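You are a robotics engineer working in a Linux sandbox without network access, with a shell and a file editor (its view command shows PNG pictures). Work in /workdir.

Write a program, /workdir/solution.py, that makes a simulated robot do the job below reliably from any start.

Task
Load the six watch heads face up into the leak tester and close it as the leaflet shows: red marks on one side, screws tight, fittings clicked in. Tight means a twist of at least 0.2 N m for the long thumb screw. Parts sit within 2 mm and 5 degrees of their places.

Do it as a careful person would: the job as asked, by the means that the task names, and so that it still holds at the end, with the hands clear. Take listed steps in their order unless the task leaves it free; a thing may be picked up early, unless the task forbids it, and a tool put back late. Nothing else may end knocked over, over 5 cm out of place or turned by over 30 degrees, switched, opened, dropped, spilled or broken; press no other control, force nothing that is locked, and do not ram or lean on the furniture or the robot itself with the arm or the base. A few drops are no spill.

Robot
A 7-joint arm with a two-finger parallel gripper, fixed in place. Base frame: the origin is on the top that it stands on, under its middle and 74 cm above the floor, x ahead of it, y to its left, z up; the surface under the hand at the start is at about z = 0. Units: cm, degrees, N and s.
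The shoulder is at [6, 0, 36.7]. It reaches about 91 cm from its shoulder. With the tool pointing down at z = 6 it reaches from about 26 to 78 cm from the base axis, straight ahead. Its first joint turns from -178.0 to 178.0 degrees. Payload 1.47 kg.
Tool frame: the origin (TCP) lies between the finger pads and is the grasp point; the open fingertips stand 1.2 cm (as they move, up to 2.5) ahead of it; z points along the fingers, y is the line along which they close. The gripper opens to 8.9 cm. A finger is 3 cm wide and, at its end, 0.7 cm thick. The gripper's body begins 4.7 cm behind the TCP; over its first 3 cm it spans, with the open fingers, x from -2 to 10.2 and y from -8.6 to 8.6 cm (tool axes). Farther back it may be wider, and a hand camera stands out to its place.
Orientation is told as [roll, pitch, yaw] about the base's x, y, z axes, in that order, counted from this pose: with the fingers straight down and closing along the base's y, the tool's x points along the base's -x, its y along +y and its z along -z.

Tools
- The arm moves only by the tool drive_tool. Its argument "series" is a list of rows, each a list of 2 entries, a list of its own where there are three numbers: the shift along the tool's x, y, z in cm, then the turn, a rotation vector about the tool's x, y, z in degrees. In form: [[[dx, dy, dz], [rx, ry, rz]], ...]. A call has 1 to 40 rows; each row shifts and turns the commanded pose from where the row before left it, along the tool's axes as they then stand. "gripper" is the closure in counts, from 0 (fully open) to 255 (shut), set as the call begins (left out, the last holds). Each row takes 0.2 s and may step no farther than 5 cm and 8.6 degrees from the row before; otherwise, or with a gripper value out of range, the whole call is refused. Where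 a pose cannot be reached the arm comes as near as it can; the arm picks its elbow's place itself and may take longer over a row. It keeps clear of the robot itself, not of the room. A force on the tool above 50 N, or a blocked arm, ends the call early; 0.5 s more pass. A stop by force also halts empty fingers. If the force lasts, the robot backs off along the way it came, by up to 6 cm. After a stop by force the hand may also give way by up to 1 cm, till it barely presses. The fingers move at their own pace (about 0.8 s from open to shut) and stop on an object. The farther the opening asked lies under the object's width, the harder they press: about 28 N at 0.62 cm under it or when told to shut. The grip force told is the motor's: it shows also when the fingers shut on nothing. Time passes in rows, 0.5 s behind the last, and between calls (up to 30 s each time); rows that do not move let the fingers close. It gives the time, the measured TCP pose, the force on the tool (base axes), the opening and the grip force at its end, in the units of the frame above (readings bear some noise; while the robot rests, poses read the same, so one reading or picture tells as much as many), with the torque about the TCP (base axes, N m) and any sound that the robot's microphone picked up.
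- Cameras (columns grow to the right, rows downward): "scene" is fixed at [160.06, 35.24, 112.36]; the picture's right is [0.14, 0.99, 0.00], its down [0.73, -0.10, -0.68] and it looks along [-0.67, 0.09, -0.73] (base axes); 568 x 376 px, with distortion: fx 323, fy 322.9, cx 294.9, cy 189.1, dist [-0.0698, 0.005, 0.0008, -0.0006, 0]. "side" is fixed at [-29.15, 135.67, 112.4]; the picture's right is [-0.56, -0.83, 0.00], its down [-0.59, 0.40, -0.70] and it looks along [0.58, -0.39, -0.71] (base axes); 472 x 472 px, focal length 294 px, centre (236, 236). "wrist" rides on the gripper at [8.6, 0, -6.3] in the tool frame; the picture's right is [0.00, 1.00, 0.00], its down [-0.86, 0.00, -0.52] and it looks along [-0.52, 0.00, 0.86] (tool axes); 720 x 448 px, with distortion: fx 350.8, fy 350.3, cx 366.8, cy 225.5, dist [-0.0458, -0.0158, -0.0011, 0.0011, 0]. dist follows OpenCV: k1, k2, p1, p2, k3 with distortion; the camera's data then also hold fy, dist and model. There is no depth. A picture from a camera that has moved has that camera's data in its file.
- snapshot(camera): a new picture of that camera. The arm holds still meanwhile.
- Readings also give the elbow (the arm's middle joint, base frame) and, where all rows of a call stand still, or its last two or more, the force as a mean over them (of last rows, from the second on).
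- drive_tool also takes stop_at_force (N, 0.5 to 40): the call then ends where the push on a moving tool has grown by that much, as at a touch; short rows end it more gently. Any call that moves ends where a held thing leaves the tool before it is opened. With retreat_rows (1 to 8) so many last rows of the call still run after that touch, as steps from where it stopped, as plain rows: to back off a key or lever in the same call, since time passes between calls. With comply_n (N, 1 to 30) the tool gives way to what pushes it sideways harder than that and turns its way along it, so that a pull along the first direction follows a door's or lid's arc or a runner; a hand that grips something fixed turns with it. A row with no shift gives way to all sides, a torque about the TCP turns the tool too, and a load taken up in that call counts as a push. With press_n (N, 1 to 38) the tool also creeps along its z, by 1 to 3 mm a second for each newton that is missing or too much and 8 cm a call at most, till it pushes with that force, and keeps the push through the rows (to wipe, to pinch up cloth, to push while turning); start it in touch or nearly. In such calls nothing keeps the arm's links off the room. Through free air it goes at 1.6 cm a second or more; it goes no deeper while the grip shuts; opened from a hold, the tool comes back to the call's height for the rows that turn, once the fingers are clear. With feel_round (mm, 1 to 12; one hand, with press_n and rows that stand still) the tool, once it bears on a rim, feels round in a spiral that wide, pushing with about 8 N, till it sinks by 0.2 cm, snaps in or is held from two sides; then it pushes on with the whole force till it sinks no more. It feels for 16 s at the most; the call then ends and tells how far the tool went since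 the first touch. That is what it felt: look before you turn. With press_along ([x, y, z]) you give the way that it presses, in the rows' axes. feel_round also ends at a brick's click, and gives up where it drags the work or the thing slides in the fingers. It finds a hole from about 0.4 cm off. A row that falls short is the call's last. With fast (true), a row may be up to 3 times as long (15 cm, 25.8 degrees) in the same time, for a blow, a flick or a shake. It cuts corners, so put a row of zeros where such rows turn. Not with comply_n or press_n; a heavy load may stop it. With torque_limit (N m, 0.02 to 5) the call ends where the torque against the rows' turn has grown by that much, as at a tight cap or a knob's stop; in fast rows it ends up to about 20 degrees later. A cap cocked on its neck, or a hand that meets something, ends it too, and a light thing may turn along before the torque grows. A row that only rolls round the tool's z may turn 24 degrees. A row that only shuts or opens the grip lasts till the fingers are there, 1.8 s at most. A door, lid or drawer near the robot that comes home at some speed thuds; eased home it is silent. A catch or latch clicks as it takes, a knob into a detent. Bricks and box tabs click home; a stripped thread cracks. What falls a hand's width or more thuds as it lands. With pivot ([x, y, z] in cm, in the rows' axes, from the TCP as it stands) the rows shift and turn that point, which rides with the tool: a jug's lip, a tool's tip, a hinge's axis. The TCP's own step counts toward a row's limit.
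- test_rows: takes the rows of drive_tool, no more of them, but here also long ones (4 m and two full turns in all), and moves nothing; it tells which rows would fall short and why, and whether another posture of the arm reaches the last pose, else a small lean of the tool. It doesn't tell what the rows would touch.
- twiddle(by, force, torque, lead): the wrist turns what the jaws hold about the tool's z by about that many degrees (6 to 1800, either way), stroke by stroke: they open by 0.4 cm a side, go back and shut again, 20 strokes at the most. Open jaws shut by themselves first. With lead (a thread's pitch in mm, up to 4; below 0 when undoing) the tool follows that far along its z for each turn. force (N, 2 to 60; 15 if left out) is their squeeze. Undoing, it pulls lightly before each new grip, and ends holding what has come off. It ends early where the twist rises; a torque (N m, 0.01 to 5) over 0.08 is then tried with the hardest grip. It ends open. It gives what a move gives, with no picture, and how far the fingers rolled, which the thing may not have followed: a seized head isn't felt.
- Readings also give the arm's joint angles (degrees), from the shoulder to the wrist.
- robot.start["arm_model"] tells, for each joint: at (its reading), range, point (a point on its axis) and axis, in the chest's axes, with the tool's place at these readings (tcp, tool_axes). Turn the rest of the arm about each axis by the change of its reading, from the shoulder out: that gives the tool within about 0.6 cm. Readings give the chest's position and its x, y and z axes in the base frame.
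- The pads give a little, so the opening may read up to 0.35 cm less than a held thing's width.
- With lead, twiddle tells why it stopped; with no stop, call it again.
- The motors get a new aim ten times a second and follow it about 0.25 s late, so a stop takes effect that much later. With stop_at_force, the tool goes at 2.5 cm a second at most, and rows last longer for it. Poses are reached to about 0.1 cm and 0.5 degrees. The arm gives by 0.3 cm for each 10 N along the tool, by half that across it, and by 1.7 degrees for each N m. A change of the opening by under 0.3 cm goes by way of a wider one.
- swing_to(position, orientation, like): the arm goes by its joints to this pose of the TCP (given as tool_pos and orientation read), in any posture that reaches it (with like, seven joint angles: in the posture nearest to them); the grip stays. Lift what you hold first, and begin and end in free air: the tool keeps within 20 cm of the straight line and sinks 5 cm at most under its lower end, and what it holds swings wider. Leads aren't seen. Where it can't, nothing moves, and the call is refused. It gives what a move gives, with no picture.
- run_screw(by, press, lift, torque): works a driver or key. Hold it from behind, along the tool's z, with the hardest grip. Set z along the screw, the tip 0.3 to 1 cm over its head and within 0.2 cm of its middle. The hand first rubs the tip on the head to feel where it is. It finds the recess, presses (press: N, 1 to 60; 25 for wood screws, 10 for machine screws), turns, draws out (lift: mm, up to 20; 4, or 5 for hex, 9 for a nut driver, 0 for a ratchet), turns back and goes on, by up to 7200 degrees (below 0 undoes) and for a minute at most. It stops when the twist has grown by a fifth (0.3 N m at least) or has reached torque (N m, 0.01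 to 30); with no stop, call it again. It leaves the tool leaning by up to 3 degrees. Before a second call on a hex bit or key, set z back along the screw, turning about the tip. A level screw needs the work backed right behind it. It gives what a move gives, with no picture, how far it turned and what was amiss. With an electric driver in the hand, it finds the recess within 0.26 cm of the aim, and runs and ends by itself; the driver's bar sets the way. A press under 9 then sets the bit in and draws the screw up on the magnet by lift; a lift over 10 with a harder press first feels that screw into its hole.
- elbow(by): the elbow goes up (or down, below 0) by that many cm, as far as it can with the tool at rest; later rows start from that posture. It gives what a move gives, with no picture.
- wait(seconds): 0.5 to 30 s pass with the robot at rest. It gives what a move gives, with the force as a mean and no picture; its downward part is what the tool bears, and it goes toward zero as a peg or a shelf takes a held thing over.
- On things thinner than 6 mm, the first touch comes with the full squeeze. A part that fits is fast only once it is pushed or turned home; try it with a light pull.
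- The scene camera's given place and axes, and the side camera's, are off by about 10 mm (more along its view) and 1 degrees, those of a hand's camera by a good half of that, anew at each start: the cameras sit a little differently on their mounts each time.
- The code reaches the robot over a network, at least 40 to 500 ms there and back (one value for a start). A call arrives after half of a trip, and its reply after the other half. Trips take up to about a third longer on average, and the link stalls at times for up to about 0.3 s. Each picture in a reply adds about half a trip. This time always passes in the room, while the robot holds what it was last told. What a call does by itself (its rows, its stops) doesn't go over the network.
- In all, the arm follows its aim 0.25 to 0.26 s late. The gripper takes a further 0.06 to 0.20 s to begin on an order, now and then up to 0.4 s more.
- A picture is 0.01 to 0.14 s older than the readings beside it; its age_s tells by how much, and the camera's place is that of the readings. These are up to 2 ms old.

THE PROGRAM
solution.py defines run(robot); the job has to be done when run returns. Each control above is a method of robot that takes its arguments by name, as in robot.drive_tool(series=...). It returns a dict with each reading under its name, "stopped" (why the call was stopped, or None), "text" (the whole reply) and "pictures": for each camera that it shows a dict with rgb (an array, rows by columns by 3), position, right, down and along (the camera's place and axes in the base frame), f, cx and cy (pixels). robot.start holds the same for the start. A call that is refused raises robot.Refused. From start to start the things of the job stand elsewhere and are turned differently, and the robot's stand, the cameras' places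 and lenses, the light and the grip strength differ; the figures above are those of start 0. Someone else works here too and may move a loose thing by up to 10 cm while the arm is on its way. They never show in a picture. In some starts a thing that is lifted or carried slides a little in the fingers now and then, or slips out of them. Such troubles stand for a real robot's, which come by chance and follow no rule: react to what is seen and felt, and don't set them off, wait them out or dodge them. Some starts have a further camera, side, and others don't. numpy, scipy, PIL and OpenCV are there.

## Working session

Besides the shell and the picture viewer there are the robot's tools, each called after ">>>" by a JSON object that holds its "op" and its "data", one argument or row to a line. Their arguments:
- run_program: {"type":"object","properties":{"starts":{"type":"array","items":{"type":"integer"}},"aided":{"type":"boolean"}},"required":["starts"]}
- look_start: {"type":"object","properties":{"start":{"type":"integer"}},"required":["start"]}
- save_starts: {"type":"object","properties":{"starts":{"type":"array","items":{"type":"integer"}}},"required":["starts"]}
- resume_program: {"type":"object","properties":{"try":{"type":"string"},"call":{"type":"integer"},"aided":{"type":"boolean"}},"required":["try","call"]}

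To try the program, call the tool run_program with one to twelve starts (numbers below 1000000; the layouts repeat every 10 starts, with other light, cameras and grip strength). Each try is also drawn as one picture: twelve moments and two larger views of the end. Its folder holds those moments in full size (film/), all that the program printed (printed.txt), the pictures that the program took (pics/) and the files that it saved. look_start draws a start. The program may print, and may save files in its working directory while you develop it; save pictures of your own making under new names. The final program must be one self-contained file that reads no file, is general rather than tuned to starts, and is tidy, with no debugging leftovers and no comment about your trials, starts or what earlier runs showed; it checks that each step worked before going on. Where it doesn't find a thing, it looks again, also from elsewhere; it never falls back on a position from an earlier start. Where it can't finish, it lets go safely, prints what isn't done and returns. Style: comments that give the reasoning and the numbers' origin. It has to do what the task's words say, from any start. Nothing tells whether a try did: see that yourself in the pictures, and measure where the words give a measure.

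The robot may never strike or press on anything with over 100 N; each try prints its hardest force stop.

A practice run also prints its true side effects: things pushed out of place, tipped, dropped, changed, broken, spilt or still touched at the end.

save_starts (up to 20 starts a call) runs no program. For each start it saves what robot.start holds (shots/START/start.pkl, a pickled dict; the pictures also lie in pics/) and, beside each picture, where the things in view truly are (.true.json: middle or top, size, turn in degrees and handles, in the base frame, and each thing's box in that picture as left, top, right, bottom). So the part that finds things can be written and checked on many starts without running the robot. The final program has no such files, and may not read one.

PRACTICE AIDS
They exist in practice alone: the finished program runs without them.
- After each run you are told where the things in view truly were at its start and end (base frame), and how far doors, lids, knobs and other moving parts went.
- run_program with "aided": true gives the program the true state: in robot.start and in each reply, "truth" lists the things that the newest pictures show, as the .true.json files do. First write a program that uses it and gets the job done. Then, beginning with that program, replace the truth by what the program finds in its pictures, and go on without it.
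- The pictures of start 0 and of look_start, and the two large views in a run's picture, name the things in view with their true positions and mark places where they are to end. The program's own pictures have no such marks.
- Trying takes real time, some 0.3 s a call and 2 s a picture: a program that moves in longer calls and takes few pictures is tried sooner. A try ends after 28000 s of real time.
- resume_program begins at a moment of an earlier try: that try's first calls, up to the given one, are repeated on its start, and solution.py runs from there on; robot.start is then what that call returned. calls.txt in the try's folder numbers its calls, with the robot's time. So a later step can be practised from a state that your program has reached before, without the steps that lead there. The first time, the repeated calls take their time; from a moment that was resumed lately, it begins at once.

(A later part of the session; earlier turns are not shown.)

```bash
cd /workdir && cat src/p1_base.py src/p4_arm.py
```

```text
"""Load six watch heads into the leak tester and close it, in the leaflet's order:
rack, three heads, rack, three heads, tube, lid, four screws, pump, valve, gauge.

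Everything is found with the hand camera, by laying the parts' known outlines over its
pictures. Units are cm, degrees and N. A pose is a 4 x 4 matrix in the base frame.
"""
import contextlib
import functools
import itertools
import re

import cv2
import numpy as np
from scipy.ndimage import gaussian_filter1d
from scipy.spatial.transform import Rotation


class Trouble(Exception):
    """A step did not work, and trying again did not help."""


class Lost(Trouble):
    """A part is not where it should be. It is likeliest to lie near one of `places`."""

    def __init__(self, part, places):
        super().__init__(f"the {part.kind.name} keeps getting away")
        self.part, self.places = part, places


# ----------------------------------------------------------------------------------------
# Poses
# ----------------------------------------------------------------------------------------

UP = np.array([0.0, 0.0, 1.0])
FINGERS_DOWN = np.diag([-1.0, 1.0, -1.0])       # the tool's axes at orientation [0, 0, 0]


def wrap(angle, period=360.0):
    return (angle + period / 2) % period - period / 2


def unit(v):
    return v / np.linalg.norm(v, axis=-1, keepdims=True)


def turn(vector):
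    """The rotation matrix of a rotation vector in degrees."""
    return cv2.Rodrigues(np.radians(np.asarray(vector, float)))[0]


def turn_vector(matrix):
    return Rotation.from_matrix(matrix).as_rotvec(degrees=True)


def pose(place, axes=np.eye(3)):
    result = np.eye(4)
    result[:3, :3], result[:3, 3] = axes, place
    return result


def upright(place, yaw=0.0):
    return pose(place, turn(UP * yaw))


def spun(frame, angle):
    """A frame turned about its own z axis."""
    return frame @ upright((0, 0, 0), angle)


def leaning(place, toward, lean, pivot):
    """The frame of a part whose top leans toward an azimuth, and whose axis passes through
    `place` at `pivot` cm from its foot. Its y axis is level."""
    axes = turn(UP * toward) @ turn((0, lean, 0))
    return pose(place - pivot * axes[:, 2], axes)


def shifted(frame, by):
    return pose(frame[:3, 3] + by, frame[:3, :3])


def raised(frame, by):
    return shifted(frame, UP * by)


def carry(frame, points):
    """Points given in a frame, told in the frame's parent."""
    return np.asarray(points, float) @ frame[:3, :3].T + frame[:3, 3]


def inverse(frame):
    return pose(-frame[:3, :3].T @ frame[:3, 3], frame[:3, :3].T)


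def yaw_of(frame):
    """Works for parts and for the tool, whose y axis stays level in this job."""
    return np.degrees(np.arctan2(-frame[0, 1], frame[1, 1]))


def lean_of(frame):
    return np.degrees(np.arccos(np.clip(frame[2, 2], -1, 1)))


def tumbled(frame):
    """Whether a part leans too far to be gripped as if it stood."""
    return lean_of(frame) > 25


def apart(a, b):
    """The level distance between two poses."""
    return np.linalg.norm(a[:2, 3] - b[:2, 3])


def tool_axes(orientation):
    return Rotation.from_euler("xyz", orientation, degrees=True).as_matrix() @ FINGERS_DOWN


def orientation_of(frame):
    return Rotation.from_matrix(frame[:3, :3] @ FINGERS_DOWN).as_euler("xyz", degrees=True)


def on_circle(radius, angle, z=0.0):
    return np.array([radius * np.cos(np.radians(angle)), radius * np.sin(np.radians(angle)), z])


# ----------------------------------------------------------------------------------------
# The hand
# ----------------------------------------------------------------------------------------

# The hand camera's data-sheet pose in the tool frame (columns: right, down, along).
CAMERA = pose([8.6, 0, -6.3],
              np.array([[0, 1, 0], [-0.8557, 0, -0.5175], [-0.5175, 0, 0.8557]]).T)
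FINGER_HALF = 1.5                               # a finger is 3 cm wide


def fingertip(width):
    """How far the tips stand ahead of the TCP. They swing on 5.5 cm links, which gives the
    data sheet's 1.2 cm when open and 2.5 cm at most."""
    return np.sqrt(5.5 ** 2 - (width / 2 - 0.9) ** 2) - 3.0


def finger_outline(width, side, profile):
    """Tool-frame points of one finger, from (thickness, distance behind the tip) pairs."""
    return np.array([[x, side * (width / 2 + thick), fingertip(width) - back]
                     for x in (-FINGER_HALF, 0, FINGER_HALF) for thick, back in profile])


@functools.lru_cache()
def hand_points(width):
    """Points on the hand's underside: fingers, knuckles, body and camera. The body's are
    the data sheet's (it begins 4.7 cm behind the TCP and reaches out to x = 10.2)."""
    profile = [(0, 0), (0.7, 0), (1.2, 1), (1.3, 2.2), (1.6, 3.5), (2.9, 4.3), (4.15, 5.2)]
    body = [[x, y, -4.7] for x in (-2, 0, 2) for y in np.linspace(-5.5, 5.5, 9)]
    camera = [[x, y, -4.7] for x in np.linspace(3.2, 10.4, 7) for y in np.linspace(-3, 3, 5)]
    back = [[x, y, -7.7] for x in (-4, 11) for y in (-4, -2, 0, 2, 4)]
    back += [on_circle(5, angle, z) for angle in range(0, 360, 45) for z in (-11, -15, -25)]
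    return np.vstack([finger_outline(width, 1, profile), finger_outline(width, -1, profile),
                      body, camera, back])


# ----------------------------------------------------------------------------------------
# The arm
# ----------------------------------------------------------------------------------------

SHOULDER = np.array([6.0, 0.0, 36.7])
HIGH = 36.0                                     # a height that clears the leaflet with any load
STILL = [[0, 0, 0], [0, 0, 0]]                  # a row that lets 0.2 s pass


def hand_pose(place, yaw, pitch=0.0):
    """A tool pose with the fingers closing level. Pitch raises the camera's side."""
    return pose(place, tool_axes([0, pitch, yaw]))


def azimuth(place):
    return np.degrees(np.arctan2(place[1] - SHOULDER[1], place[0] - SHOULDER[0]))


def polar(tool):
    """Azimuth, radius, height, roll, pitch and heading. At heading 0 the camera is on the far
    side and the last joint in the middle of its range."""
    place = tool[:3, 3]
    roll, pitch, yaw = orientation_of(tool)
    return np.array([azimuth(place), np.linalg.norm((place - SHOULDER)[:2]), place[2],
                     roll, pitch, wrap(yaw - azimuth(place) - 180)])


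def from_polar(values):
    angle, radius, height, roll, pitch, heading = values
    return pose(SHOULDER * (1, 1, 0) + on_circle(radius, angle, height),
                tool_axes([roll, pitch, angle + 180 + heading]))


def arc(start, goal, pace=4.0):
    """Poses from start to goal round the first joint, so that the wrist never winds up."""
    first, change = polar(start), polar(goal) - polar(start)
    change[0] = wrap(change[0])
    length = np.hypot(np.linalg.norm(change[1:3]),
                      np.radians(change[0]) * (first[1] + max(change[1], 0)))
    angle = np.linalg.norm([change[3], change[4], change[0] + change[5]])
    count = int(max(length / pace, angle / 8)) + 1
    return [from_polar(first + change * k / count) for k in range(1, count + 1)]


def line(start, goal, pace=4.0):
    shift, vector = goal[:3, 3] - start[:3, 3], turn_vector(goal[:3, :3] @ start[:3, :3].T)
    count = int(max(np.linalg.norm(shift) / pace, np.linalg.norm(vector) / 8)) + 1
    return [nudged(start, np.r_[shift, vector] * k / count) for k in range(1, count + 1)]


class Posture:
    """How the arm stands for a tool pose, with its elbow up. By the arm's model the wrist's axes
    meet 24.7 cm behind the TCP and 7.6 cm to the side, the links are 29.8 and 35.1 cm long, and
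    the forearm rolls about an axis that is 12.75 degrees steeper than its link."""

    def __init__(self, tool):
        along = tool[:3, 2]
        flange = tool[:3, 3] - 24.7 * along - SHOULDER
        hinge = np.array([-flange[1], flange[0], 0])
        for _ in range(3):                      # wrist and roll depend on each other
            x, y, z = wrist = flange - 7.6 * unit(np.cross(along, hinge))
            stretch, outward = np.linalg.norm(wrist), np.array([x, y, 0]) / np.hypot(x, y)
            cosine = (stretch ** 2 + 35.1 ** 2 - 29.8 ** 2) / (2 * stretch * 35.1)
            slope = np.arcsin(z / stretch) - np.arccos(min(cosine, 1)) - np.radians(12.75)
            sideways = np.array([-outward[1], outward[0], 0])
            under = outward * np.sin(slope) - UP * np.cos(slope)
            # A wrist that is straight, or bent back, has only some 8 degrees of sideways lean.
            roll = np.arctan2(along @ sideways, max(along @ under, 0) + 0.1)
            hinge = sideways * np.cos(roll) - under * np.sin(roll)
        self.wrist, self.stretch, self.roll = SHOULDER + wrist, stretch, abs(np.degrees(roll))
        # The elbow's limits keep the stretch between 13.4 and 64.9 cm. The roll uses up some of
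        # the last joint's +-175 degrees. The hand must stay off the robot's column, and a low
        # wrist off its plinth.
        heading = wrap(yaw_of(tool) - azimuth(tool[:3, 3]) - 180)
        self.possible = (14.0 < stretch < 63.6 and self.roll < min(55, 150 - abs(heading))
                         and apart(tool, pose(SHOULDER)) > 11
                         and (self.wrist[2] > 20 or np.hypot(*self.wrist[:2]) > 24))


def in_reach(tool):
    return Posture(tool).possible


class Arm:
    """`tool` is the measured pose. `aim` is the commanded one, from which rows count."""

    def __init__(self, robot):
        self.robot = robot
        self.sounds = []
        self._read(robot.start)
        self.aim = self.tool

    def _read(self, reply):
        self.reply = reply
        self.tool = pose(reply["tool_pos"], tool_axes(reply["orientation"]))
        self.width = reply["grip_width"]
        self.force = np.array(reply["ft_force"])
        self.joints = reply["joint angles"]
        self.sounds += re.findall("[a-z]+", str(reply.get("heard") or ""))

    def call(self, name, **arguments):
        """A control that moves the tool in a way of its own."""
        self._read(getattr(self.robot, name)(**arguments))
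        self.aim = self.tool

    def miss(self):
        """How far the tool is from its aim, with 4 degrees counting as 1 cm."""
        miss = inverse(self.aim) @ self.tool
        return max(np.linalg.norm(miss[:3, 3]), np.linalg.norm(turn_vector(miss[:3, :3])) / 4)

    def take_bearings(self):
        """Each stop leaves the commanded pose a little off the one kept here. In free air the
        tool is within 0.1 cm and 0.5 degrees of it, so a larger miss is that drift."""
        if self.miss() > 0.17:
            self.aim = self.tool

    def follow(self, poses, rest=0, **options):
        """Drives through the poses and rests for some rows. False if it did not get there."""
        steps = [inverse(a) @ b for a, b in zip([self.aim] + poses, poses)]
        rows = [[step[:3, 3].tolist(), turn_vector(step[:3, :3]).tolist()] for step in steps]
        rows += [STILL] * rest
        start, self.aim = self.aim, (poses or [self.aim])[-1]
        for first in range(0, len(rows), 40):
            self._read(self.robot.drive_tool(series=rows[first:first + 40], **options))
            stop = self.reply["stopped"] or ""
            if "as far along" in stop:          # a touch leaves the aim on the rows' line
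                way = self.aim[:3, 3] - start[:3, 3]
                share = (self.aim[:3, 3] - self.tool[:3, 3]) @ way / (way @ way + 1e-9)
                self.aim = shifted(self.aim, -share * way)
                return False
            if stop or "out of reach" in self.reply["text"]:
                self.aim = self.tool
                return False
        if self.miss() > 0.5:                   # near its limits the arm lags
            self._read(self.robot.drive_tool(series=[STILL] * 3))
        return self.miss() < 0.8

    def move(self, goal, pace=4.0, **options):
        return self.follow(line(self.aim, goal, pace), **options)

    def rise(self, by, **options):
        return self.move(raised(self.aim, by), **options)

    def fingers(self, width):
        """Sets the opening, which falls by 0.0357 cm a count from 9 cm. 0 grips."""
        counts = 255 if width == 0 else int(np.clip((9.0 - width) / 0.0357, 0, 255))
        self.follow([], rest=1, gripper=counts)

    def swing(self, goal):
        """Goes to the goal by the joints, with the elbow over the line to the hand and the wrist
        unwound, where every joint has room. False if there is no such way."""
        angle, _, _, _, _, heading = polar(goal)
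        try:
            self.call("swing_to", position=goal[:3, 3].tolist(),
                      orientation=orientation_of(goal).tolist(),
                      like=[float(angle), 0, 0, 120, 0, 40, float(-heading)])
        except self.robot.Refused:
            return False
        if not self.reply["stopped"]:
            self.aim = goal
        return not self.reply["stopped"]

    def steer(self, goal):
        """The joints stick by 1 mm or so, and each small move shakes them loose, so the miss
        that is measured is made up for in small moves."""
        self.move(goal, 0.5)
        for _ in range(3):
            miss = (goal[:3, 3] - self.tool[:3, 3]) * (1, 1, 0)
            if np.linalg.norm(miss) < 0.06:
                break
            self.move(shifted(self.aim, 0.6 * miss))

    def straighten(self):
        """The elbow drifts sideways as the hand turns, and in the end into a joint's limit.
        Raising it as far as it goes brings it back over the line to the hand."""
        if abs(self.joints[2]) > 15:
            self._read(self.robot.elbow(by=20))

    def twisted(self):
        """Passing a singular posture can turn the shoulder or the wrist right over."""
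        return max(abs(self.joints[2]), abs(self.joints[4])) > 90

    def climb(self):
        self.rise(max(HIGH - self.aim[2, 3], 0))

    def untwist(self, goal):
        """Swings into a plain posture over the goal. That can take the hand far off its line,
        so it is done at a height that clears the leaflet."""
        self.climb()
        options = (raised(goal, HIGH - goal[2, 3]),
                   from_polar([azimuth(self.aim[:3, 3]), 44, HIGH, 0, 0, 0]))
        return any(map(self.swing, filter(in_reach, options)))

    def unwind(self):
        """Rolls the last joint back to the middle of its range."""
        count = int(abs(self.joints[6]) / 8) + 1
        self.follow([spun(self.aim, -self.joints[6] * k / count) for k in range(1, count + 1)])


def askew(tool, frame):
    """The sine of the angle by which the pads are out of square with a part's axis."""
    return abs(tool[:3, 1] @ frame[:3, 2])


class Grip:
    """How a kind of part is held. width: between the pads. low: the fingers' lowest corner over
    the part's foot. play: how much wider the fingers open. draw: the lift that frees it from
    its holder. offset: the held wall's distance from the part's middle. A small part is held
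    `waist` cm from its foot once it has tumbled, and is laid down leaning by `lie` degrees."""

    def __init__(self, width, low, play, draw, offset=0.0, waist=None, lie=None):
        self.width, self.low, self.play, self.draw = width, low, play, draw
        self.offset, self.waist, self.lie = offset, waist, lie

    def tool(self, frame, yaw, pitch, side=1):
        """The tool's pose on a part. A pitched finger holds the part close to its low corner,
        so that little of its depth is lost."""
        edge = -np.clip(pitch / 12, -1, 1) * (self.low < 3)
        height = self.low + (FINGER_HALF - abs(edge)) * np.sin(np.radians(abs(pitch)))
        tool = frame @ hand_pose(UP * height, yaw, pitch)
        return tool @ pose([-edge, side * self.offset, -fingertip(self.width)])

    def opening(self, tool, frame):
        """The play covers 15 degrees askew. Beyond that, the pads' corners need more room."""
        return self.width + self.play + round(6 * max(askew(tool, frame) - 0.26, 0), 1)

    def hold(self, tool, frame):
        """A part's frame in the tool's, once the pads have turned it square about its waist."""
        in_hand = inverse(tool) @ frame
        axis, waist = in_hand[:3, 2], self.waist or 0
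        hinge = unit(np.cross((0, 1, 0), axis))
        axes = turn(hinge * np.degrees(np.arcsin(axis[1]))) @ in_hand[:3, :3]
        return pose(in_hand[:3, 3] + waist * (axis - axes[:, 2]), axes)

    def rise(self, lean):
        """How high the middle of the waist, which is about 1 cm long, stands over its support."""
        return self.width / 2 * np.sin(np.radians(lean)) + 0.5 * abs(np.cos(np.radians(lean)))

    def support(self, frame):
        """The height of what the part rests on."""
        if self.waist and tumbled(frame):
            return carry(frame, UP * self.waist)[2] - self.rise(lean_of(frame))
        return frame[2, 3]

    def tool_across(self, frame, yaw, pitch):
        """The tool's pose on a tumbled part. The pads reach up to 0.5 cm past the waist's middle,
        and have it as far from their low corner as leaves that 0.2 cm over the support."""
        depth, angle = self.rise(lean_of(frame)) - 0.2, np.radians(abs(pitch))
        bite = min(0.5, 0.7 * depth)
        inset = min((depth - bite * np.cos(angle)) / (np.sin(angle) + 1e-6), FINGER_HALF)
        tool = hand_pose(carry(frame, UP * self.waist), yaw, pitch)
        return tool @ pose([np.sign(pitch) * (FINGER_HALF - inset), 0,
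                            bite - fingertip(self.width)])


GRIPS = {RACK: Grip(1.6, 0.68, 1.2, 1.5),
         TUBE: Grip(0.6, 3.5, 1.2, 1.5, offset=5.29),
         LID: Grip(3.2, 1.8, 1.2, 1.5),
         HEAD: Grip(3.9, 0.33, 0.7, 1.5, waist=0.5, lie=30),
         SCREW: Grip(2.55, 5.6, 1.2, 7.0, waist=6.5, lie=81),
         PUMP: Grip(2.0, 2.3, 1.5, 2.0, waist=3.8, lie=88),
         VALVE: Grip(1.75, 1.4, 1.2, 2.0, waist=2.3, lie=88),
         GAUGE: Grip(4.1, 1.6, 1.0, 2.0, waist=2.5, lie=48)}
```

```bash
cd /workdir && cat src/p5_bench.py src/p6_job.py
```

```text
# ----------------------------------------------------------------------------------------
# The bench: what stands where, and how the hand gets about
# ----------------------------------------------------------------------------------------

# A true fit scores 0.6 and more unless it is in glare. A false one reaches 0.4 in a search of
# the whole bench, but only 0.25 at one given place.
SURE, LIKELY = 0.5, 0.4


class Part:
    def __init__(self, kind, frame):
        self.kind, self.frame = kind, frame
        self.fitted = False                     # it sits in the tester
        self.shunned = []                       # grasps that did not work where it is now

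    @property
    def tumbled(self):
        return self.kind.body is not None and tumbled(self.frame)

    def solids(self, frame=None):
        """Upright cylinders round it, as rows of (x, y, radius, low, top) in the base frame."""
        frame = self.frame if frame is None else frame
        sine, cosine = np.hypot(*frame[:2, 2]), abs(frame[2, 2])
        rows = []
        for x, y, radius, height in self.kind.solids:
            x, y, z = carry(frame, (x, y, height / 2))
            half = height / 2 * cosine + radius * sine
            rows.append((x, y, radius + height / 2 * sine, z - half, z + half))
        return rows


def gaps(points, solids):
    """For each point, about how far it is from the nearest solid."""
    x, y, radius, _, top = np.array(solids).T
    sideways = np.hypot(points[:, :1] - x, points[:, 1:2] - y) - radius
    return np.maximum(sideways, points[:, 2:] - top).min(axis=1)


def room(tool, points, solids):
    """The gaps at these tool-frame points, and at the wrist's housing, a ball of 6.5 cm."""
    wrist = Posture(tool).wrist[None]
    return np.r_[gaps(carry(tool, points), solids), gaps(wrist, solids) - 6.5]


def view_pose(target, distance, heading, pitch):
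    """The tool pose that has the target in the middle of the picture."""
    tool = hand_pose(target, azimuth(target) + 180 + heading, pitch)
    return shifted(tool, target - carry(tool @ CAMERA, (0, 0, distance)))


class Bench:
    def __init__(self, robot):
        self.arm = Arm(robot)
        self.mount = np.eye(4)
        self.base = None
        self.parts = []
        self.stands = []                        # solids of the leaflet's and the screws' stands
        self.clearings = []
        self.unknown = 9.0                      # how high things not yet found may reach
        self.held = None                        # the part in the hand
        self.in_hand = None                     # its frame in the tool's

    def held_frame(self):
        return self.arm.tool @ self.in_hand

    def standing(self, without=None):
        return [solid for part in [self.base] + self.parts
                if part is not without and part is not self.held for solid in part.solids()]

    def solids(self, without=None, floor=np.inf):
        """All that the hand must keep off. Beside a part that lies on the bare table, the
        fingers may go below the trays' top, down to its `floor`."""
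        return [(0, 0, 500, 0, min(self.unknown, floor))] + self.stands + self.standing(without)

    def blockers(self, without=None):
        """All that may hide a part from the camera."""
        return self.standing(without) + (self.held.solids(self.held_frame()) if self.held else [])

    def route(self, goal):
        """Up, over and down to the goal, as low as leaves 1.5 cm to spare."""
        start, points = self.arm.aim, hand_points(self.arm.width)
        if self.held:
            ends = [(x, y, 0) + on_circle(radius * share, angle, z)
                    for x, y, radius, top in self.held.kind.solids
                    for share in (0.5, 1) for angle in range(0, 360, 15) for z in (0, top)]
            points = np.vstack([points, carry(self.in_hand, ends)])
        solids = self.solids()
        for height in np.arange(min(start[2, 3], goal[2, 3], HIGH), HIGH + 1, 1.0):
            first, last = [raised(end, max(height - end[2, 3], 0)) for end in (start, goal)]
            if all(room(tool, points, solids).min() > 1.5
                   for tool in [first] + arc(first, last, 1.5)):
                break
        return line(start, first) + arc(first, last) + line(last, goal)

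    def travel(self, goal):
        """Goes to the goal; a second time from a fresh posture if the arm does not get there,
        or ends so twisted that it may not get on."""
        arm = self.arm
        for fresh in (arm.twisted(), True):
            if fresh:
                note("UNTWIST", arm.joints)
                arm.untwist(goal)
            arm.take_bearings()
            way = self.route(goal)
            arrived = arm.follow(way, rest=1)
            if self.held:
                self.check_held(way)
            if arrived:
                arm.straighten()
                arm.take_bearings()
                if fresh or self.held or not arm.twisted():
                    return
        raise Trouble("the hand was stopped on its way")

    def check_held(self, way=()):
        """If the part has left the fingers, it fell somewhere along the way so far, and well
        before the end: that shows only once the fingers have shut."""
        if self.arm.width > GRIPS[self.held.kind].width - 0.4:
            return
        here = self.arm.tool
        way = list(way) or [here]
        way = way[:np.argmin([apart(tool, here) for tool in way]) + 1]
        places = [carry(tool @ self.in_hand, (0, 0, 0)) * (1, 1, 0) for tool in way[::4]]
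        note("SLIP", self.held.kind.name, places)
        raise Lost(self.held, places)

    def look(self):
        picture = self.arm.robot.snapshot(camera="wrist")["pictures"]["wrist"]
        return View(picture, self.arm.width, self.mount)

    def look_from(self, tool):
        self.travel(tool)
        return self.look()

    def views_of(self, target, distance):
        """Two views of a place from different sides, as far as the hand gets there."""
        views = []
        for side in (1, -1):
            options = [view_pose(target, distance + more, side * heading, pitch)
                       for more in (0, 6) for heading in (35, 70, 15, 110)
                       for pitch in (15, 25, 5, 35, -5, 45, -15)]
            for tool in filter(in_reach, options):
                if room(tool, hand_points(self.arm.width), self.solids()).min() > 2:
                    with contextlib.suppress(Trouble):
                        views.append(self.look_from(tool))
                    break
        return views

    def glimpse(self, angle):
        """Looks straight down from well over the leaflet. Gives the best fit of the base, if
        any, and the view. The fit's height is left free for the camera's unknown mount."""
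        arm, tool = self.arm, from_polar([angle, 44, HIGH, 0, 25, 0])
        arm.climb()
        if not arm.swing(tool):
            arm.follow(arc(arm.aim, tool), rest=1)
        view = self.look()
        fits = [Fit(BASE.outline, fit.frame, [view], BASE.freedoms + HEIGHT)
                for fit in search(BASE, [view], (10, 6, 3, 2))]
        note("glimpse", *fits[:2])
        return max(fits, key=lambda fit: fit.score, default=None), view

    def find_base(self):
        """Turns farther and farther from where the hand began, first to the side where watch
        heads show. At the picture's side a finger may hide the red mark, so the base is looked
        at once more from straight above, where a true fit scores 0.85 and a false one 0.35."""
        self.arm.fingers(9)
        first, side = azimuth(self.arm.aim[:3, 3]), 0
        for offset in (0, 20, 45, 70, -20, -45, -70):
            fit, view = self.glimpse(first + side * offset)
            if not side:
                heads = [head.frame for head in search(HEAD, [view]) if head.score > SURE]
                side = np.copysign(1, wrap(azimuth(heads[0][:3, 3]) - first) if heads else -first)
            if fit and fit.score > 0.3:
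                fit, view = self.glimpse(azimuth(fit.frame[:3, 3]))
                if fit and fit.score > 0.6 and self.calibrate(fit.frame, view):
                    return
        raise Trouble("the tester's base is nowhere to be seen")

    def calibrate(self, frame, first_view):
        """Fits the camera's mount and the base together. The mount is off by up to 1.2 cm, and
        only views that differ in heading and pitch tell that from an error in the place."""
        frame = raised(frame, -frame[2, 3])
        self.base = Part(BASE, frame)
        # The leaflet is 42 cm long. It begins 18 cm to the base's +y and leans back to 27 cm high.
        self.stands = [(*carry(frame, (x, y, 0))[:2], 9, 0, top) for x in range(-18, 19, 6)
                       for y, top in ((27, 12), (32, 20), (37, 27))]
        centre = frame[:3, 3] + UP * FLOOR
        views = [first_view] + [
            self.look_from(view_pose(centre, *where))
            for where in ((25, 60, 20), (24, 125, 0), (22, 0, 0), (24, -125, 0), (22, -60, 10))]
        fit = Fit(BASE.outline, frame, views, BASE.freedoms, (30, 20, 12, 6, 3, 2, 2),
                  calibrate=True)
        note("calibrated", fit)
        self.base.frame = fit.frame
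        if fit.match < 0.7:
            self.mount[:] = np.eye(4)
        return fit.match >= 0.7

    def on_bench(self, fit):
        """Whether a fit lies within 10 cm of the trays, and so is no drawing on the leaflet,
        and is not the robot's own round foot."""
        x, y, _ = carry(inverse(self.base.frame), fit.frame[:3, 3])
        return abs(x) < 50 and -28 < y < 19 and apart(fit.frame, pose(SHOULDER)) > 8

    def survey(self):
        """Finds the parts in the trays, which lie at the base's two ends."""
        views = [view for x in (25, -25)
                 for view in self.views_of(carry(self.base.frame, (x, -2, 0)), 33)]
        for kind in KINDS:
            fits = [fit for fit in search(kind, views) if fit.score > SURE and self.on_bench(fit)]
            note("survey", kind.name, *[fit.score for fit in fits])
            self.parts += [Part(kind, fit.frame) for fit in fits[:kind.number]]
        for kind in KINDS:
            while len(self.of_kind(kind)) < kind.number:
                self.parts.append(Part(kind, self.hunt(kind)))
        self.stands += [(*part.frame[:2, 3], 0.8, 0, 6.8) for part in self.of_kind(SCREW)]
        self.unknown = TRAY
        # Flat places to lay a part down: the table in front of the tester, between the trays,
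        # and where the large parts stood, once they are gone.
        self.clearings = [carry(self.base.frame, (x, -14, 0)) for x in (-4, 0, 4)]
        self.clearings += [part.frame[:3, 3] for part in self.parts if not part.kind.body]

    def of_kind(self, kind):
        return [part for part in self.parts if part.kind is kind]

    def hunt(self, kind, places=(), lost=None):
        """The frame of a part that is lost or not yet known. It is looked for at these places
        first, then all over the bench."""
        others = [part.frame for part in self.of_kind(kind) if part is not lost]

        def possible(fit, taken):
            """Collars, pads and rims look like parts, but their evidence stays under 40."""
            lowest = min(GRIPS[kind].support(fit.frame) if kind.body else np.inf, fit.frame[2, 3])
            return (self.on_bench(fit) and -0.7 < lowest < 10 and fit.evidence > 40
                    and all(np.linalg.norm((fit.frame - frame)[:3, 3]) > 1.5 for frame in taken))

        around = [carry(self.base.frame, (x, y, 0)) for y in (-2, -14, 9) for x in (25, -25, 0)]
        for place, distance in [(place, 28) for place in places] + [(p, 33) for p in around]:
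            views = self.views_of(place, distance)
            fits = search_fallen(kind, views, place)
            if kind.body:
                fits = [fit for fit in fits if not tumbled(fit.frame)]
                fits += search_tumbled(kind, views, place, self.blockers(lost))
            fits.sort(key=lambda fit: -fit.evidence)
            note("hunt", kind.name, place, *[fit for fit in fits if fit.score > LIKELY and possible(fit, others)][:3])
            tried = []                          # a closer look tells look-alikes from the part
            for fit in fits:
                if len(tried) < 2 and fit.score > LIKELY and possible(fit, others + tried):
                    tried.append(fit.frame)
                    closer = self.views_of(carry(fit.frame, UP * kind.rings[0] / 2), 22)
                    fit = self.measure(kind, fit.frame, closer or views, lost)
                    if fit.score > SURE and possible(fit, others):
                        return fit.frame
        raise Trouble(f"a {kind.name} is nowhere to be seen")

    def measure(self, kind, frame, views, part):
        """Fits a part with all its freedoms. A wide part can lie aslant on a rim; a slim one
        stands or topples, so that a small lean of it is the fit's error."""
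        freedoms, blockers = kind.freedoms + HEIGHT, self.blockers(part)
        if kind.body and tumbled(frame):
            frame = fit_tumbled(kind, frame, views, (10, 6, 3), blockers).frame
            fit = fit_tumbled(kind, frame, views, (3, 2), blockers)
            note("tumbled", fit)
            return fit
        for reaches in ((10, 6, 3), (3, 2)):
            fit = Fit(kind.outline, frame, views, freedoms + LEAN, reaches, blockers)
            frame = fit.frame
        note("closer", fit)
        if lean_of(frame) < (1.5 if kind in (RACK, HEAD, TUBE, LID) else 10):
            middle = carry(frame, UP * kind.rings[0])
            frame = upright(middle - UP * kind.rings[0], yaw_of(frame))
            fit = Fit(kind.outline, frame, views, freedoms, (3, 2), blockers)
        return fit

    def refit(self, part, view, freedoms=None):
        """The part's frame, if it shows near where it was or is hidden; otherwise None. The
        wider search is for a tray that has been nudged."""
        outline, usual = part.kind.outline, part.kind.freedoms
        if part.tumbled:
            outline, usual = part.kind.body, LEVEL + SPIN
        fits = []
        for reaches in ((6, 3, 2), (16, 10, 6, 3, 2)):
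            fits.append(Fit(outline, part.frame, [view], freedoms or usual, reaches,
                            self.blockers(part)))
            note("spot", part.kind.name, fits[-1], fits[-1].frame[:3, 3] - part.frame[:3, 3])
            if fits[0].count < 25:
                return part.frame
            if fits[-1].match > 0.6:
                break
        best = max(fits, key=lambda fit: fit.match)
        return best.frame if best.match > LIKELY else None

    def spot(self, part, view):
        """Brings a part's place up to date; False if it is gone."""
        frame = self.refit(part, view)
        if frame is not None:
            part.frame = frame
        return frame is not None


# ----------------------------------------------------------------------------------------
# Handling parts
# ----------------------------------------------------------------------------------------

# Where to try a part that does not go in: twice on the spot, since the arm alone errs by
# 1 mm, then in rings about as far apart as the holes' play.
TRIES = [np.zeros(3)] * 2 + [on_circle(radius, angle) for radius, step in ((0.13, 90), (0.25, 45))
                             for angle in range(0, 360, step)]
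TOUCH = 200                                     # a cost that no grasp reaches without touching


def cheapest(options):
    return min(options, key=lambda option: option[0], default=(np.inf, None))


class Handler(Bench):
    def crowding(self, tool, part, frame):
        """A cost for having the open hand round a part that is in this frame: infinite out of
        reach, high where it touches, and rising near other things and near the reach's ends."""
        grip = GRIPS[part.kind]
        low, drawn = Posture(tool), Posture(raised(tool, grip.draw + 1))
        if not (low.possible and drawn.possible):
            return np.inf
        free = room(tool, hand_points(grip.opening(tool, frame)),
                    self.solids(part, grip.support(frame)))
        touch = TOUCH * (1 - free.min()) if free.min() < 0.02 else 0
        strain = max(16.5 - drawn.stretch, low.stretch - 62, 0)
        _, _, _, _, pitch, heading = polar(tool)
        return (touch + np.sum(np.clip(1 - free / 1.2, 0, 1) ** 2) + 3 * strain
                + (low.roll / 25) ** 4
                + abs(pitch) / 2 + max(abs(pitch) - 40, 0) ** 2 / 20 + (heading / 90) ** 2)

    def placing(self, part, in_hand, goal):
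        """The best (cost, tool pose) that puts the part on the goal, or on a turn of it that
        looks the same, with the fingers closing level and the hand within 60 degrees of plumb."""
        tools = [spun(goal, yaw) @ inverse(in_hand)
                 for yaw in range(0, 360, part.kind.period or 10)]
        return cheapest((self.crowding(tool, part, goal) + 2000 * tool[2, 1] ** 2
                         + 5 * TOUCH * (tool[2, 2] > -0.5), tool)
                        for tool in tools if abs(tool[2, 1]) < 0.15 and tool[2, 2] < -0.45)

    def grasps(self, part):
        """(cost, tool pose) of the best grasps at each pitch. A tumbled part is held across
        its axis, and as far aslant as the camera and the wrist clear the table. One that is
        boxed in may be held up to 40 degrees askew, which only serves to get it out."""
        grip, frame, options = GRIPS[part.kind], part.frame, []
        for pitch in range(-40, 61, 5) if part.tumbled else range(-20, 41, 5):
            if part.tumbled:
                tools = [grip.tool_across(frame, yaw_of(frame) + yaw, pitch)
                         for yaw in range(0, 360, 10)]
            else:
                tools = [grip.tool(frame, yaw, pitch, side) for yaw in range(0, 360, 10)
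                         for side in ((1, -1) if grip.offset else (1,))]
            if part.kind is LID:                # its sockets stand on the boss's -x and +x
                tools = [tool for tool in tools if abs(tool[:3, 1] @ frame[:3, 0]) < 0.5]
            row = []
            for tool in tools:
                skew = askew(tool, frame)
                if skew < 0.65:
                    alike = sum((tool[:3, 1] @ bad[:3, 1]) ** 4 * (tool[:3, 2] @ bad[:3, 2]) ** 20
                                for bad in part.shunned)
                    row.append((self.crowding(tool, part, frame) + 30 * alike
                                + 100 * skew ** 2 + TOUCH * (skew > 0.26), tool))
            options += sorted(row, key=lambda pair: pair[0])[:12 if part.kind.period else 2]
        return [option for option in options if option[0] < np.inf]

    def plan(self, part, goal, grasps):
        """The (cost, grasp) that is best for taking the part and for putting it on the goal."""
        hold = GRIPS[part.kind].hold
        return cheapest((cost + self.placing(part, hold(grasp, part.frame), goal)[0], grasp)
                        for cost, grasp in grasps)

    def hover(self, tool, height):
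        """The pose over this one from which to look: high enough for the hand to open wide,
        and leaning as needed to stay in reach."""
        over = raised(tool, height)
        while room(over, hand_points(9), self.solids()).min() < 0.5:
            over = raised(over, 1)
        options = [over @ pose((0, 0, 0), turn((0, extra, 0))) for extra in (0, 5, -5, 10, -10)]
        return next(filter(in_reach, options), over)

    def reach_for(self, part, grasp):
        """Brings the open fingers round the part, where a last look shows it."""
        arm, grip = self.arm, GRIPS[part.kind]
        in_hand = inverse(grasp) @ part.frame
        run_up = 2.5 * (UP if part.tumbled else part.frame[:3, 2])
        self.travel(self.hover(shifted(grasp, run_up), 3.5))
        if not self.spot(part, self.look()):
            raise Lost(part, [part.frame[:3, 3]])
        grasp = part.frame @ inverse(in_hand)
        arm.fingers(grip.opening(grasp, part.frame))
        if arm.move(shifted(grasp, run_up), stop_at_force=6):
            arm.move(grasp, 0.4, stop_at_force=6)
        # Beside a tumbled part a finger may end on a tray's edge, and still reach its middle.
        short = 0.45 if part.tumbled else 0.2
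        if arm.miss() > 0.8 or arm.reply["stopped"] and arm.tool[2, 3] > grasp[2, 3] + short:
            part.shunned.append(grasp)
            raise Lost(part, [part.frame[:3, 3]])

    def take(self, part, grasp):
        arm, grip = self.arm, GRIPS[part.kind]
        if grasp is None:
            raise Trouble(f"there is no way to hold the {part.kind.name}")
        side, skew = grip.hold(grasp, part.frame)[1, 3], askew(grasp, part.frame)
        self.reach_for(part, grasp)
        arm.fingers(0)
        if not -0.4 < arm.width - grip.width < 0.4 + skew:      # it may jam corner to corner
            part.shunned.append(grasp)
            raise Lost(part, [part.frame[:3, 3]])
        self.held, self.in_hand = part, grip.hold(arm.tool, part.frame)
        self.in_hand[1, 3] = side               # the fingers centre it between them

    def lift(self):
        """Draws the gripped part out of its holder."""
        self.held.fitted = False
        self.arm.rise(GRIPS[self.held.kind].draw, pace=1.0)
        self.check_held()
        self.held.shunned.clear()

    def sits_fast(self, by):
        """Whether the gripped part withstands a pull of 4 N, which is too little to lift the
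        tester. A loose part rises by so many cm."""
        self.arm.rise(by, pace=0.1, stop_at_force=4)
        self.check_held()
        return bool(self.arm.reply["stopped"])

    def see_in_hand(self):
        """Measures how the held part has slid. The long parts look alike all along the line of
        sight, so only their slide under their weight is fitted, and the screw's tilt where the
        camera looks down its shank."""
        self.check_held()
        kind, view = self.held.kind, self.look()
        frame = view.tool @ self.in_hand
        along, across = view.tool[:3, 0], view.tool[:3, 1]
        lever = frame[:3, 3] - carry(view.tool, (0, 0, fingertip(view.width) - 1))
        freedoms = [slide(UP, 0.3), slide(across, 0.05)]
        if kind not in (SCREW, PUMP):
            freedoms += [slide(np.cross(across, UP), 0.2)]
        if kind in (RACK, LID, TUBE) or kind is SCREW and polar(view.tool)[4] > -15:
            freedoms += [swivel(across, 2, lever)]
        if kind in (RACK, LID, TUBE):
            freedoms += [swivel(along, 1, lever)] + kind.freedoms[2:]
        outline = kind.body if self.held.tumbled else kind.bare
        fits = [Fit(outline, raised(frame, -drop), [view], freedoms, (5, 3, 2))
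                for drop in (0, 0.3, 0.6, 0.9)]
        fit = max(fits, key=lambda fit: fit.match)
        note("held", fit, np.array([np.cross(across, UP), across, UP]) @ (fit.frame[:3, 3] - frame[:3, 3]), turn_vector(view.tool[:3, :3].T @ fit.frame[:3, :3] @ frame[:3, :3].T @ view.tool[:3, :3]))
        if fit.match > 0.45:
            self.in_hand = inverse(view.tool) @ fit.frame
        return view

    def over(self, goal):
        """How high the held part stands over the goal."""
        return self.held_frame()[2, 3] - goal[2, 3]

    def steer(self, frame):
        self.arm.steer(frame @ inverse(self.in_hand))
        self.check_held()

    def sink(self, goal, enough):
        """Lowers the held part until it bears, and tells how high over the goal it stands.
        A stop on a chamfer eases the hand sideways, so it goes on while it gains."""
        height = np.inf
        while True:
            last, height = height, self.over(goal)
            note("sink", self.held_frame()[:3, 3] - goal[:3, 3])
            if height < enough or last - height < 0.08:
                return height
            self.arm.rise(-height - 0.4, pace=0.1, stop_at_force=4)
            self.check_held()

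    def bring(self, goal, entry, holder):
        """Carries the held part to over the goal, sees that the holder is still there, and
        gives the turn of the goal that the part is to take."""
        _, tool = self.placing(self.held, self.in_hand, goal)
        goal = tool @ self.in_hand
        self.travel(raised(tool, entry + 1.5))
        if self.refit(holder, self.see_in_hand()) is None:
            raise Lost(holder, [holder.frame[:3, 3]])
        self.steer(raised(goal, entry + 1.5))   # lined up before it passes its neighbours
        return goal

    def enter(self, goal, entry, tries=TRIES):
        """Gets the held part onto the goal, whose hole or peg begins `entry` cm over it.
        False if it still stands too high at the last try."""
        for count, offset in enumerate(tries):
            if count:
                self.arm.rise(entry + 0.35 - self.over(goal), pace=0.5)
            enough = min(entry / 2 + 0.01 * count, 0.25)
            self.steer(shifted(goal, offset + UP * (entry + 0.35)))
            if self.sink(goal, enough) < enough:
                return True
            self.see_in_hand()                  # it may only have slid in the fingers
            if self.over(goal) < enough:
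                return True
        return False

    def release(self, kind):
        """Opens no wider than the neighbours allow, and draws the fingers up off the part."""
        arm, self.held = self.arm, None
        arm.fingers(GRIPS[kind].width + GRIPS[kind].play)
        arm.rise(2.5, pace=1.0)
        arm.move(self.hover(arm.aim, 4))
        arm.fingers(9)

    def let_go(self, frame, holder, within):
        """Releases the held part, and checks that it stands `within` so many cm of its place on
        the holder. A head may tip its rack by 7 degrees until the other two balance it."""
        part, seat = self.held, inverse(holder.frame) @ frame
        part.frame, part.fitted = frame, True
        self.release(part.kind)
        view = self.look()
        self.spot(holder, view)
        part.frame = holder.frame @ seat
        give = HEIGHT + LEAN if part.kind is HEAD else [slide(UP, 0.1)]
        seen = self.refit(part, view, part.kind.freedoms + give)
        if seen is None or min(apart(seen, frame), apart(seen, part.frame)) > within:
            raise Lost(part, [frame[:3, 3]])
        return view

    def turn_over(self, part, grasps):
        """Lays a tumbled part down in a clearing, as nearly upright as it rests and the hand
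        can turn it, and pointing so that a slanting hand can then right it."""
        grip, goals = GRIPS[part.kind], []
        grasps = [option for option in grasps if option[0] < TOUCH] or grasps
        now = lean_of(part.frame)
        leans = [lean for lean in range(grip.lie, 141, 10) if now - 105 < lean < now - 30]
        for place, bearing, lean in itertools.product(self.clearings, range(0, 360, 30),
                                                      leans or [grip.lie]):
            toward = azimuth(place) + bearing
            goal = leaning(place + UP * grip.rise(lean), toward, lean, grip.waist)
            ends = carry(goal, [UP * 0, UP * grip.waist])
            later = self.crowding(grip.tool_across(goal, toward, 45), part, goal)
            inland = carry(inverse(self.base.frame), place)[1]          # round parts roll
            if gaps(ends * (1, 1, 0), self.stands + self.standing(part)).min() > 3:
                goals.append((2 * lean + min(later, TOUCH) / 2 - inland / 2, goal))
        cost, grasp, goal = np.inf, None, None
        for least, option in sorted(goals, key=lambda pair: pair[0]):
            if least < cost:
                more, way = self.plan(part, option, grasps)
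                if least + more < cost:
                    cost, grasp, goal = least + more, way, option
        note("turn_over", cost, grasp is not None and (polar(grasp), lean_of(goal), goal[:3, 3]))
        self.take(part, grasp)
        self.lift()
        _, tool = self.placing(part, self.in_hand, goal)
        self.travel(raised(tool, 2))
        self.arm.move(raised(tool, -0.4), 0.2, stop_at_force=3)
        self.release(part.kind)
        part.frame = self.hunt(part.kind, [goal[:3, 3]], part)

    def park(self):
        """Sets the large part that is held down in a clearing."""
        part, solids = self.held, self.stands + self.standing()
        _, tool = cheapest(self.placing(part, self.in_hand, pose(place))
                           for place in self.clearings if gaps(place[None], solids) > 6.2)
        if tool is not None:
            part.frame = tool @ self.in_hand
        self.put_back()

    def put_back(self):
        """Sets the held part down where it was taken from."""
        kind, home = self.held.kind, self.held.frame
        entry = GRIPS[kind].draw - 1
        self.travel(raised(home @ inverse(self.in_hand), entry + 1.5))
        self.see_in_hand()
        self.enter(home, entry)
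        self.release(kind)
```

>>> {"op": "run_program", "data": {
  "starts": [102,107,108],
  "aided": true
}}

```text
start 102: the program ran to its end; ended at 1268 s after 589 calls; force stops 0; side effects: none; picture: runs/039_start102/film.png
truly, at the start (base frame, cm): round watch rack middle [0.7, -46.5, 1.8], turned 1.0 degrees; round watch rack middle [15.1, -46.3, 1.8], turned 1.0 degrees; clear chamber tube middle [15.9, -31.7, 3.1], turned 1.0 degrees; blue chamber lid middle [0.3, -31.9, 2.2], turned 1.0 degrees; sealed watch head middle [51.8, -50.7, 1.5], turned 68.0 degrees; sealed watch head middle [59.3, -51.1, 1.5], turned 91.0 degrees; sealed watch head middle [66.7, -51.4, 1.5], turned 114.0 degrees; sealed watch head middle [52.1, -43.8, 1.5], turned 137.0 degrees; sealed watch head middle [59.5, -44.1, 1.5], turned 160.0 degrees; sealed watch head middle [67.0, -44.4, 1.5], turned -177.0 degrees; long thumb screw middle [51.8, -29.0, 4.4], turned -2.0 degrees; long thumb screw middle [57.4, -29.3, 4.4], turned -2.0 degrees; long thumb screw middle [63.0, -29.5, 4.4], turned -2.0 degrees; long thumb screw middle [68.6, -29.7, 4.4], turned -2.0 degrees; pressure gauge middle [59.9, -36.4, 2.4], turned -2.0 degrees; red bleed valve middle [52.4, -36.1, 2.3], turned -2.0 degrees
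truly, at the end (base frame, cm): round watch rack middle [0.7, -46.5, 1.8], turned 1.0 degrees; round watch rack middle [15.1, -46.3, 1.8], turned 1.0 degrees; clear chamber tube middle [34.0, -36.0, 3.7], turned 21.0 degrees; blue chamber lid middle [34.0, -36.0, 7.2], turned 0.0 degrees; sealed watch head middle [51.8, -50.7, 1.5], turned 68.0 degrees; sealed watch head middle [59.2, -51.1, 1.5], turned 91.0 degrees; sealed watch head middle [66.7, -51.4, 1.5], turned 114.0 degrees; sealed watch head middle [52.0, -43.7, 1.5], turned 137.0 degrees; sealed watch head middle [59.5, -44.1, 1.5], turned 160.0 degrees; sealed watch head middle [67.0, -44.4, 1.5], turned -177.0 degrees; long thumb screw middle [39.4, -30.6, 5.2], turned -8.0 degrees; long thumb screw middle [28.6, -41.4, 5.2], turned -107.0 degrees; long thumb screw middle [39.4, -41.4, 5.8], turned -21.0 degrees; long thumb screw middle [28.6, -30.6, 5.8], turned -21.0 degrees; pressure gauge middle [34.0, -36.0, 9.5], turned 29.0 degrees; red bleed valve middle [30.0, -36.0, 8.9], turned -60.0 degrees
ALL DONE 13

start 107: the program ran to its end; ended at 1129 s after 482 calls; force stops 0; side effects: none; picture: runs/039_start107/film.png
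truly, at the start (base frame, cm): round watch rack middle [76.0, -9.8, 1.8], turned 139.0 degrees; round watch rack middle [65.1, -0.4, 1.8], turned 139.0 degrees; clear chamber tube middle [54.8, -10.8, 3.1], turned 139.0 degrees; blue chamber lid middle [66.6, -21.0, 2.2], turned 139.0 degrees; sealed watch head middle [40.7, 31.8, 1.5], turned -155.0 degrees; sealed watch head middle [35.4, 37.1, 1.5], turned -132.0 degrees; sealed watch head middle [30.1, 42.4, 1.5], turned -109.0 degrees; sealed watch head middle [35.7, 26.9, 1.5], turned -86.0 degrees; sealed watch head middle [30.4, 32.2, 1.5], turned -63.0 degrees; sealed watch head middle [25.1, 37.5, 1.5], turned -40.0 degrees; long thumb screw middle [26.0, 15.8, 4.4], turned 135.0 degrees; long thumb screw middle [22.0, 19.8, 4.4], turned 135.0 degrees; long thumb screw middle [18.0, 23.8, 4.4], turned 135.0 degrees; long thumb screw middle [14.1, 27.7, 4.4], turned 135.0 degrees; pressure gauge middle [25.0, 26.7, 2.4], turned 135.0 degrees; red bleed valve middle [30.3, 21.4, 2.3], turned 135.0 degrees
truly, at the end (base frame, cm): round watch rack middle [76.0, -9.8, 1.8], turned 139.0 degrees; round watch rack middle [65.1, -0.4, 1.8], turned 139.0 degrees; clear chamber tube middle [43.9, 7.1, 3.7], turned 168.0 degrees; blue chamber lid middle [43.8, 7.1, 7.2], turned 135.0 degrees; sealed watch head middle [40.7, 31.8, 1.5], turned -155.0 degrees; sealed watch head middle [35.4, 37.1, 1.5], turned -132.0 degrees; sealed watch head middle [30.1, 42.4, 1.5], turned -109.0 degrees; sealed watch head middle [35.7, 26.9, 1.5], turned -86.0 degrees; sealed watch head middle [30.4, 32.2, 1.5], turned -63.0 degrees; sealed watch head middle [25.1, 37.5, 1.5], turned -40.0 degrees; long thumb screw middle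 [36.2, 7.1, 5.2], turned 93.0 degrees; long thumb screw middle [51.4, 7.0, 5.2], turned 15.0 degrees; long thumb screw middle [43.9, 14.7, 5.8], turned 106.0 degrees; long thumb screw middle [43.8, -0.6, 5.8], turned 58.0 degrees; pressure gauge middle [43.8, 7.1, 9.6], turned 55.0 degrees; red bleed valve middle [46.6, 4.4, 8.9], turned 66.0 degrees
ALL DONE 11

start 108: the program ran to its end; ended at 1250 s after 601 calls; force stops 1, the hardest at 50 N; side effects: none; picture: runs/039_start108/film.png
truly, at the start (base frame, cm): round watch rack middle [86.4, 3.3, 1.8], turned -179.0 degrees; round watch rack middle [72.0, 3.1, 1.8], turned -179.0 degrees; clear chamber tube middle [71.2, -11.5, 3.1], turned -179.0 degrees; blue chamber lid middle [86.8, -11.3, 2.2], turned -179.0 degrees; sealed watch head middle [34.1, 6.5, 1.5], turned -105.0 degrees; sealed watch head middle [26.6, 5.9, 1.5], turned -82.0 degrees; sealed watch head middle [19.2, 5.3, 1.5], turned -59.0 degrees; sealed watch head middle [34.7, -0.4, 1.5], turned -36.0 degrees; sealed watch head middle [27.2, -1.1, 1.5], turned -13.0 degrees; sealed watch head middle [19.7, -1.7, 1.5], turned 10.0 degrees; long thumb screw middle [36.8, -15.0, 4.4], turned -175.0 degrees; long thumb screw middle [31.2, -15.5, 4.4], turned -175.0 degrees; long thumb screw middle [25.6, -15.9, 4.4], turned -175.0 degrees; long thumb screw middle [20.1, -16.4, 4.4], turned -175.0 degrees; pressure gauge middle [27.9, -8.7, 2.4], turned -175.0 degrees; red bleed valve middle [35.3, -8.1, 2.3], turned -175.0 degrees
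truly, at the end (base frame, cm): round watch rack middle [86.4, 3.3, 1.8], turned -179.0 degrees; round watch rack middle [72.0, 3.1, 1.8], turned -179.0 degrees; clear chamber tube middle [50.8, -9.0, 3.7], turned 173.0 degrees; blue chamber lid middle [50.8, -9.0, 7.2], turned 180.0 degrees; sealed watch head middle [34.2, 6.6, 1.5], turned -105.0 degrees; sealed watch head middle [26.7, 6.0, 1.5], turned -82.0 degrees; sealed watch head middle [19.2, 5.3, 1.5], turned -59.0 degrees; sealed watch head middle [34.8, -0.4, 1.5], turned -36.0 degrees; sealed watch head middle [27.3, -1.0, 1.5], turned -13.0 degrees; sealed watch head middle [19.8, -1.6, 1.5], turned 10.0 degrees; long thumb screw middle [45.4, -14.4, 5.2], turned 141.0 degrees; long thumb screw middle [56.2, -3.7, 5.2], turned 126.0 degrees; long thumb screw middle [45.4, -3.6, 5.8], turned -154.0 degrees; long thumb screw middle [56.2, -14.5, 5.8], turned -141.0 degrees; pressure gauge middle [50.8, -9.0, 9.5], turned -149.0 degrees; red bleed valve middle [54.8, -9.0, 8.9], turned -116.0 degrees
ALL DONE 14
```

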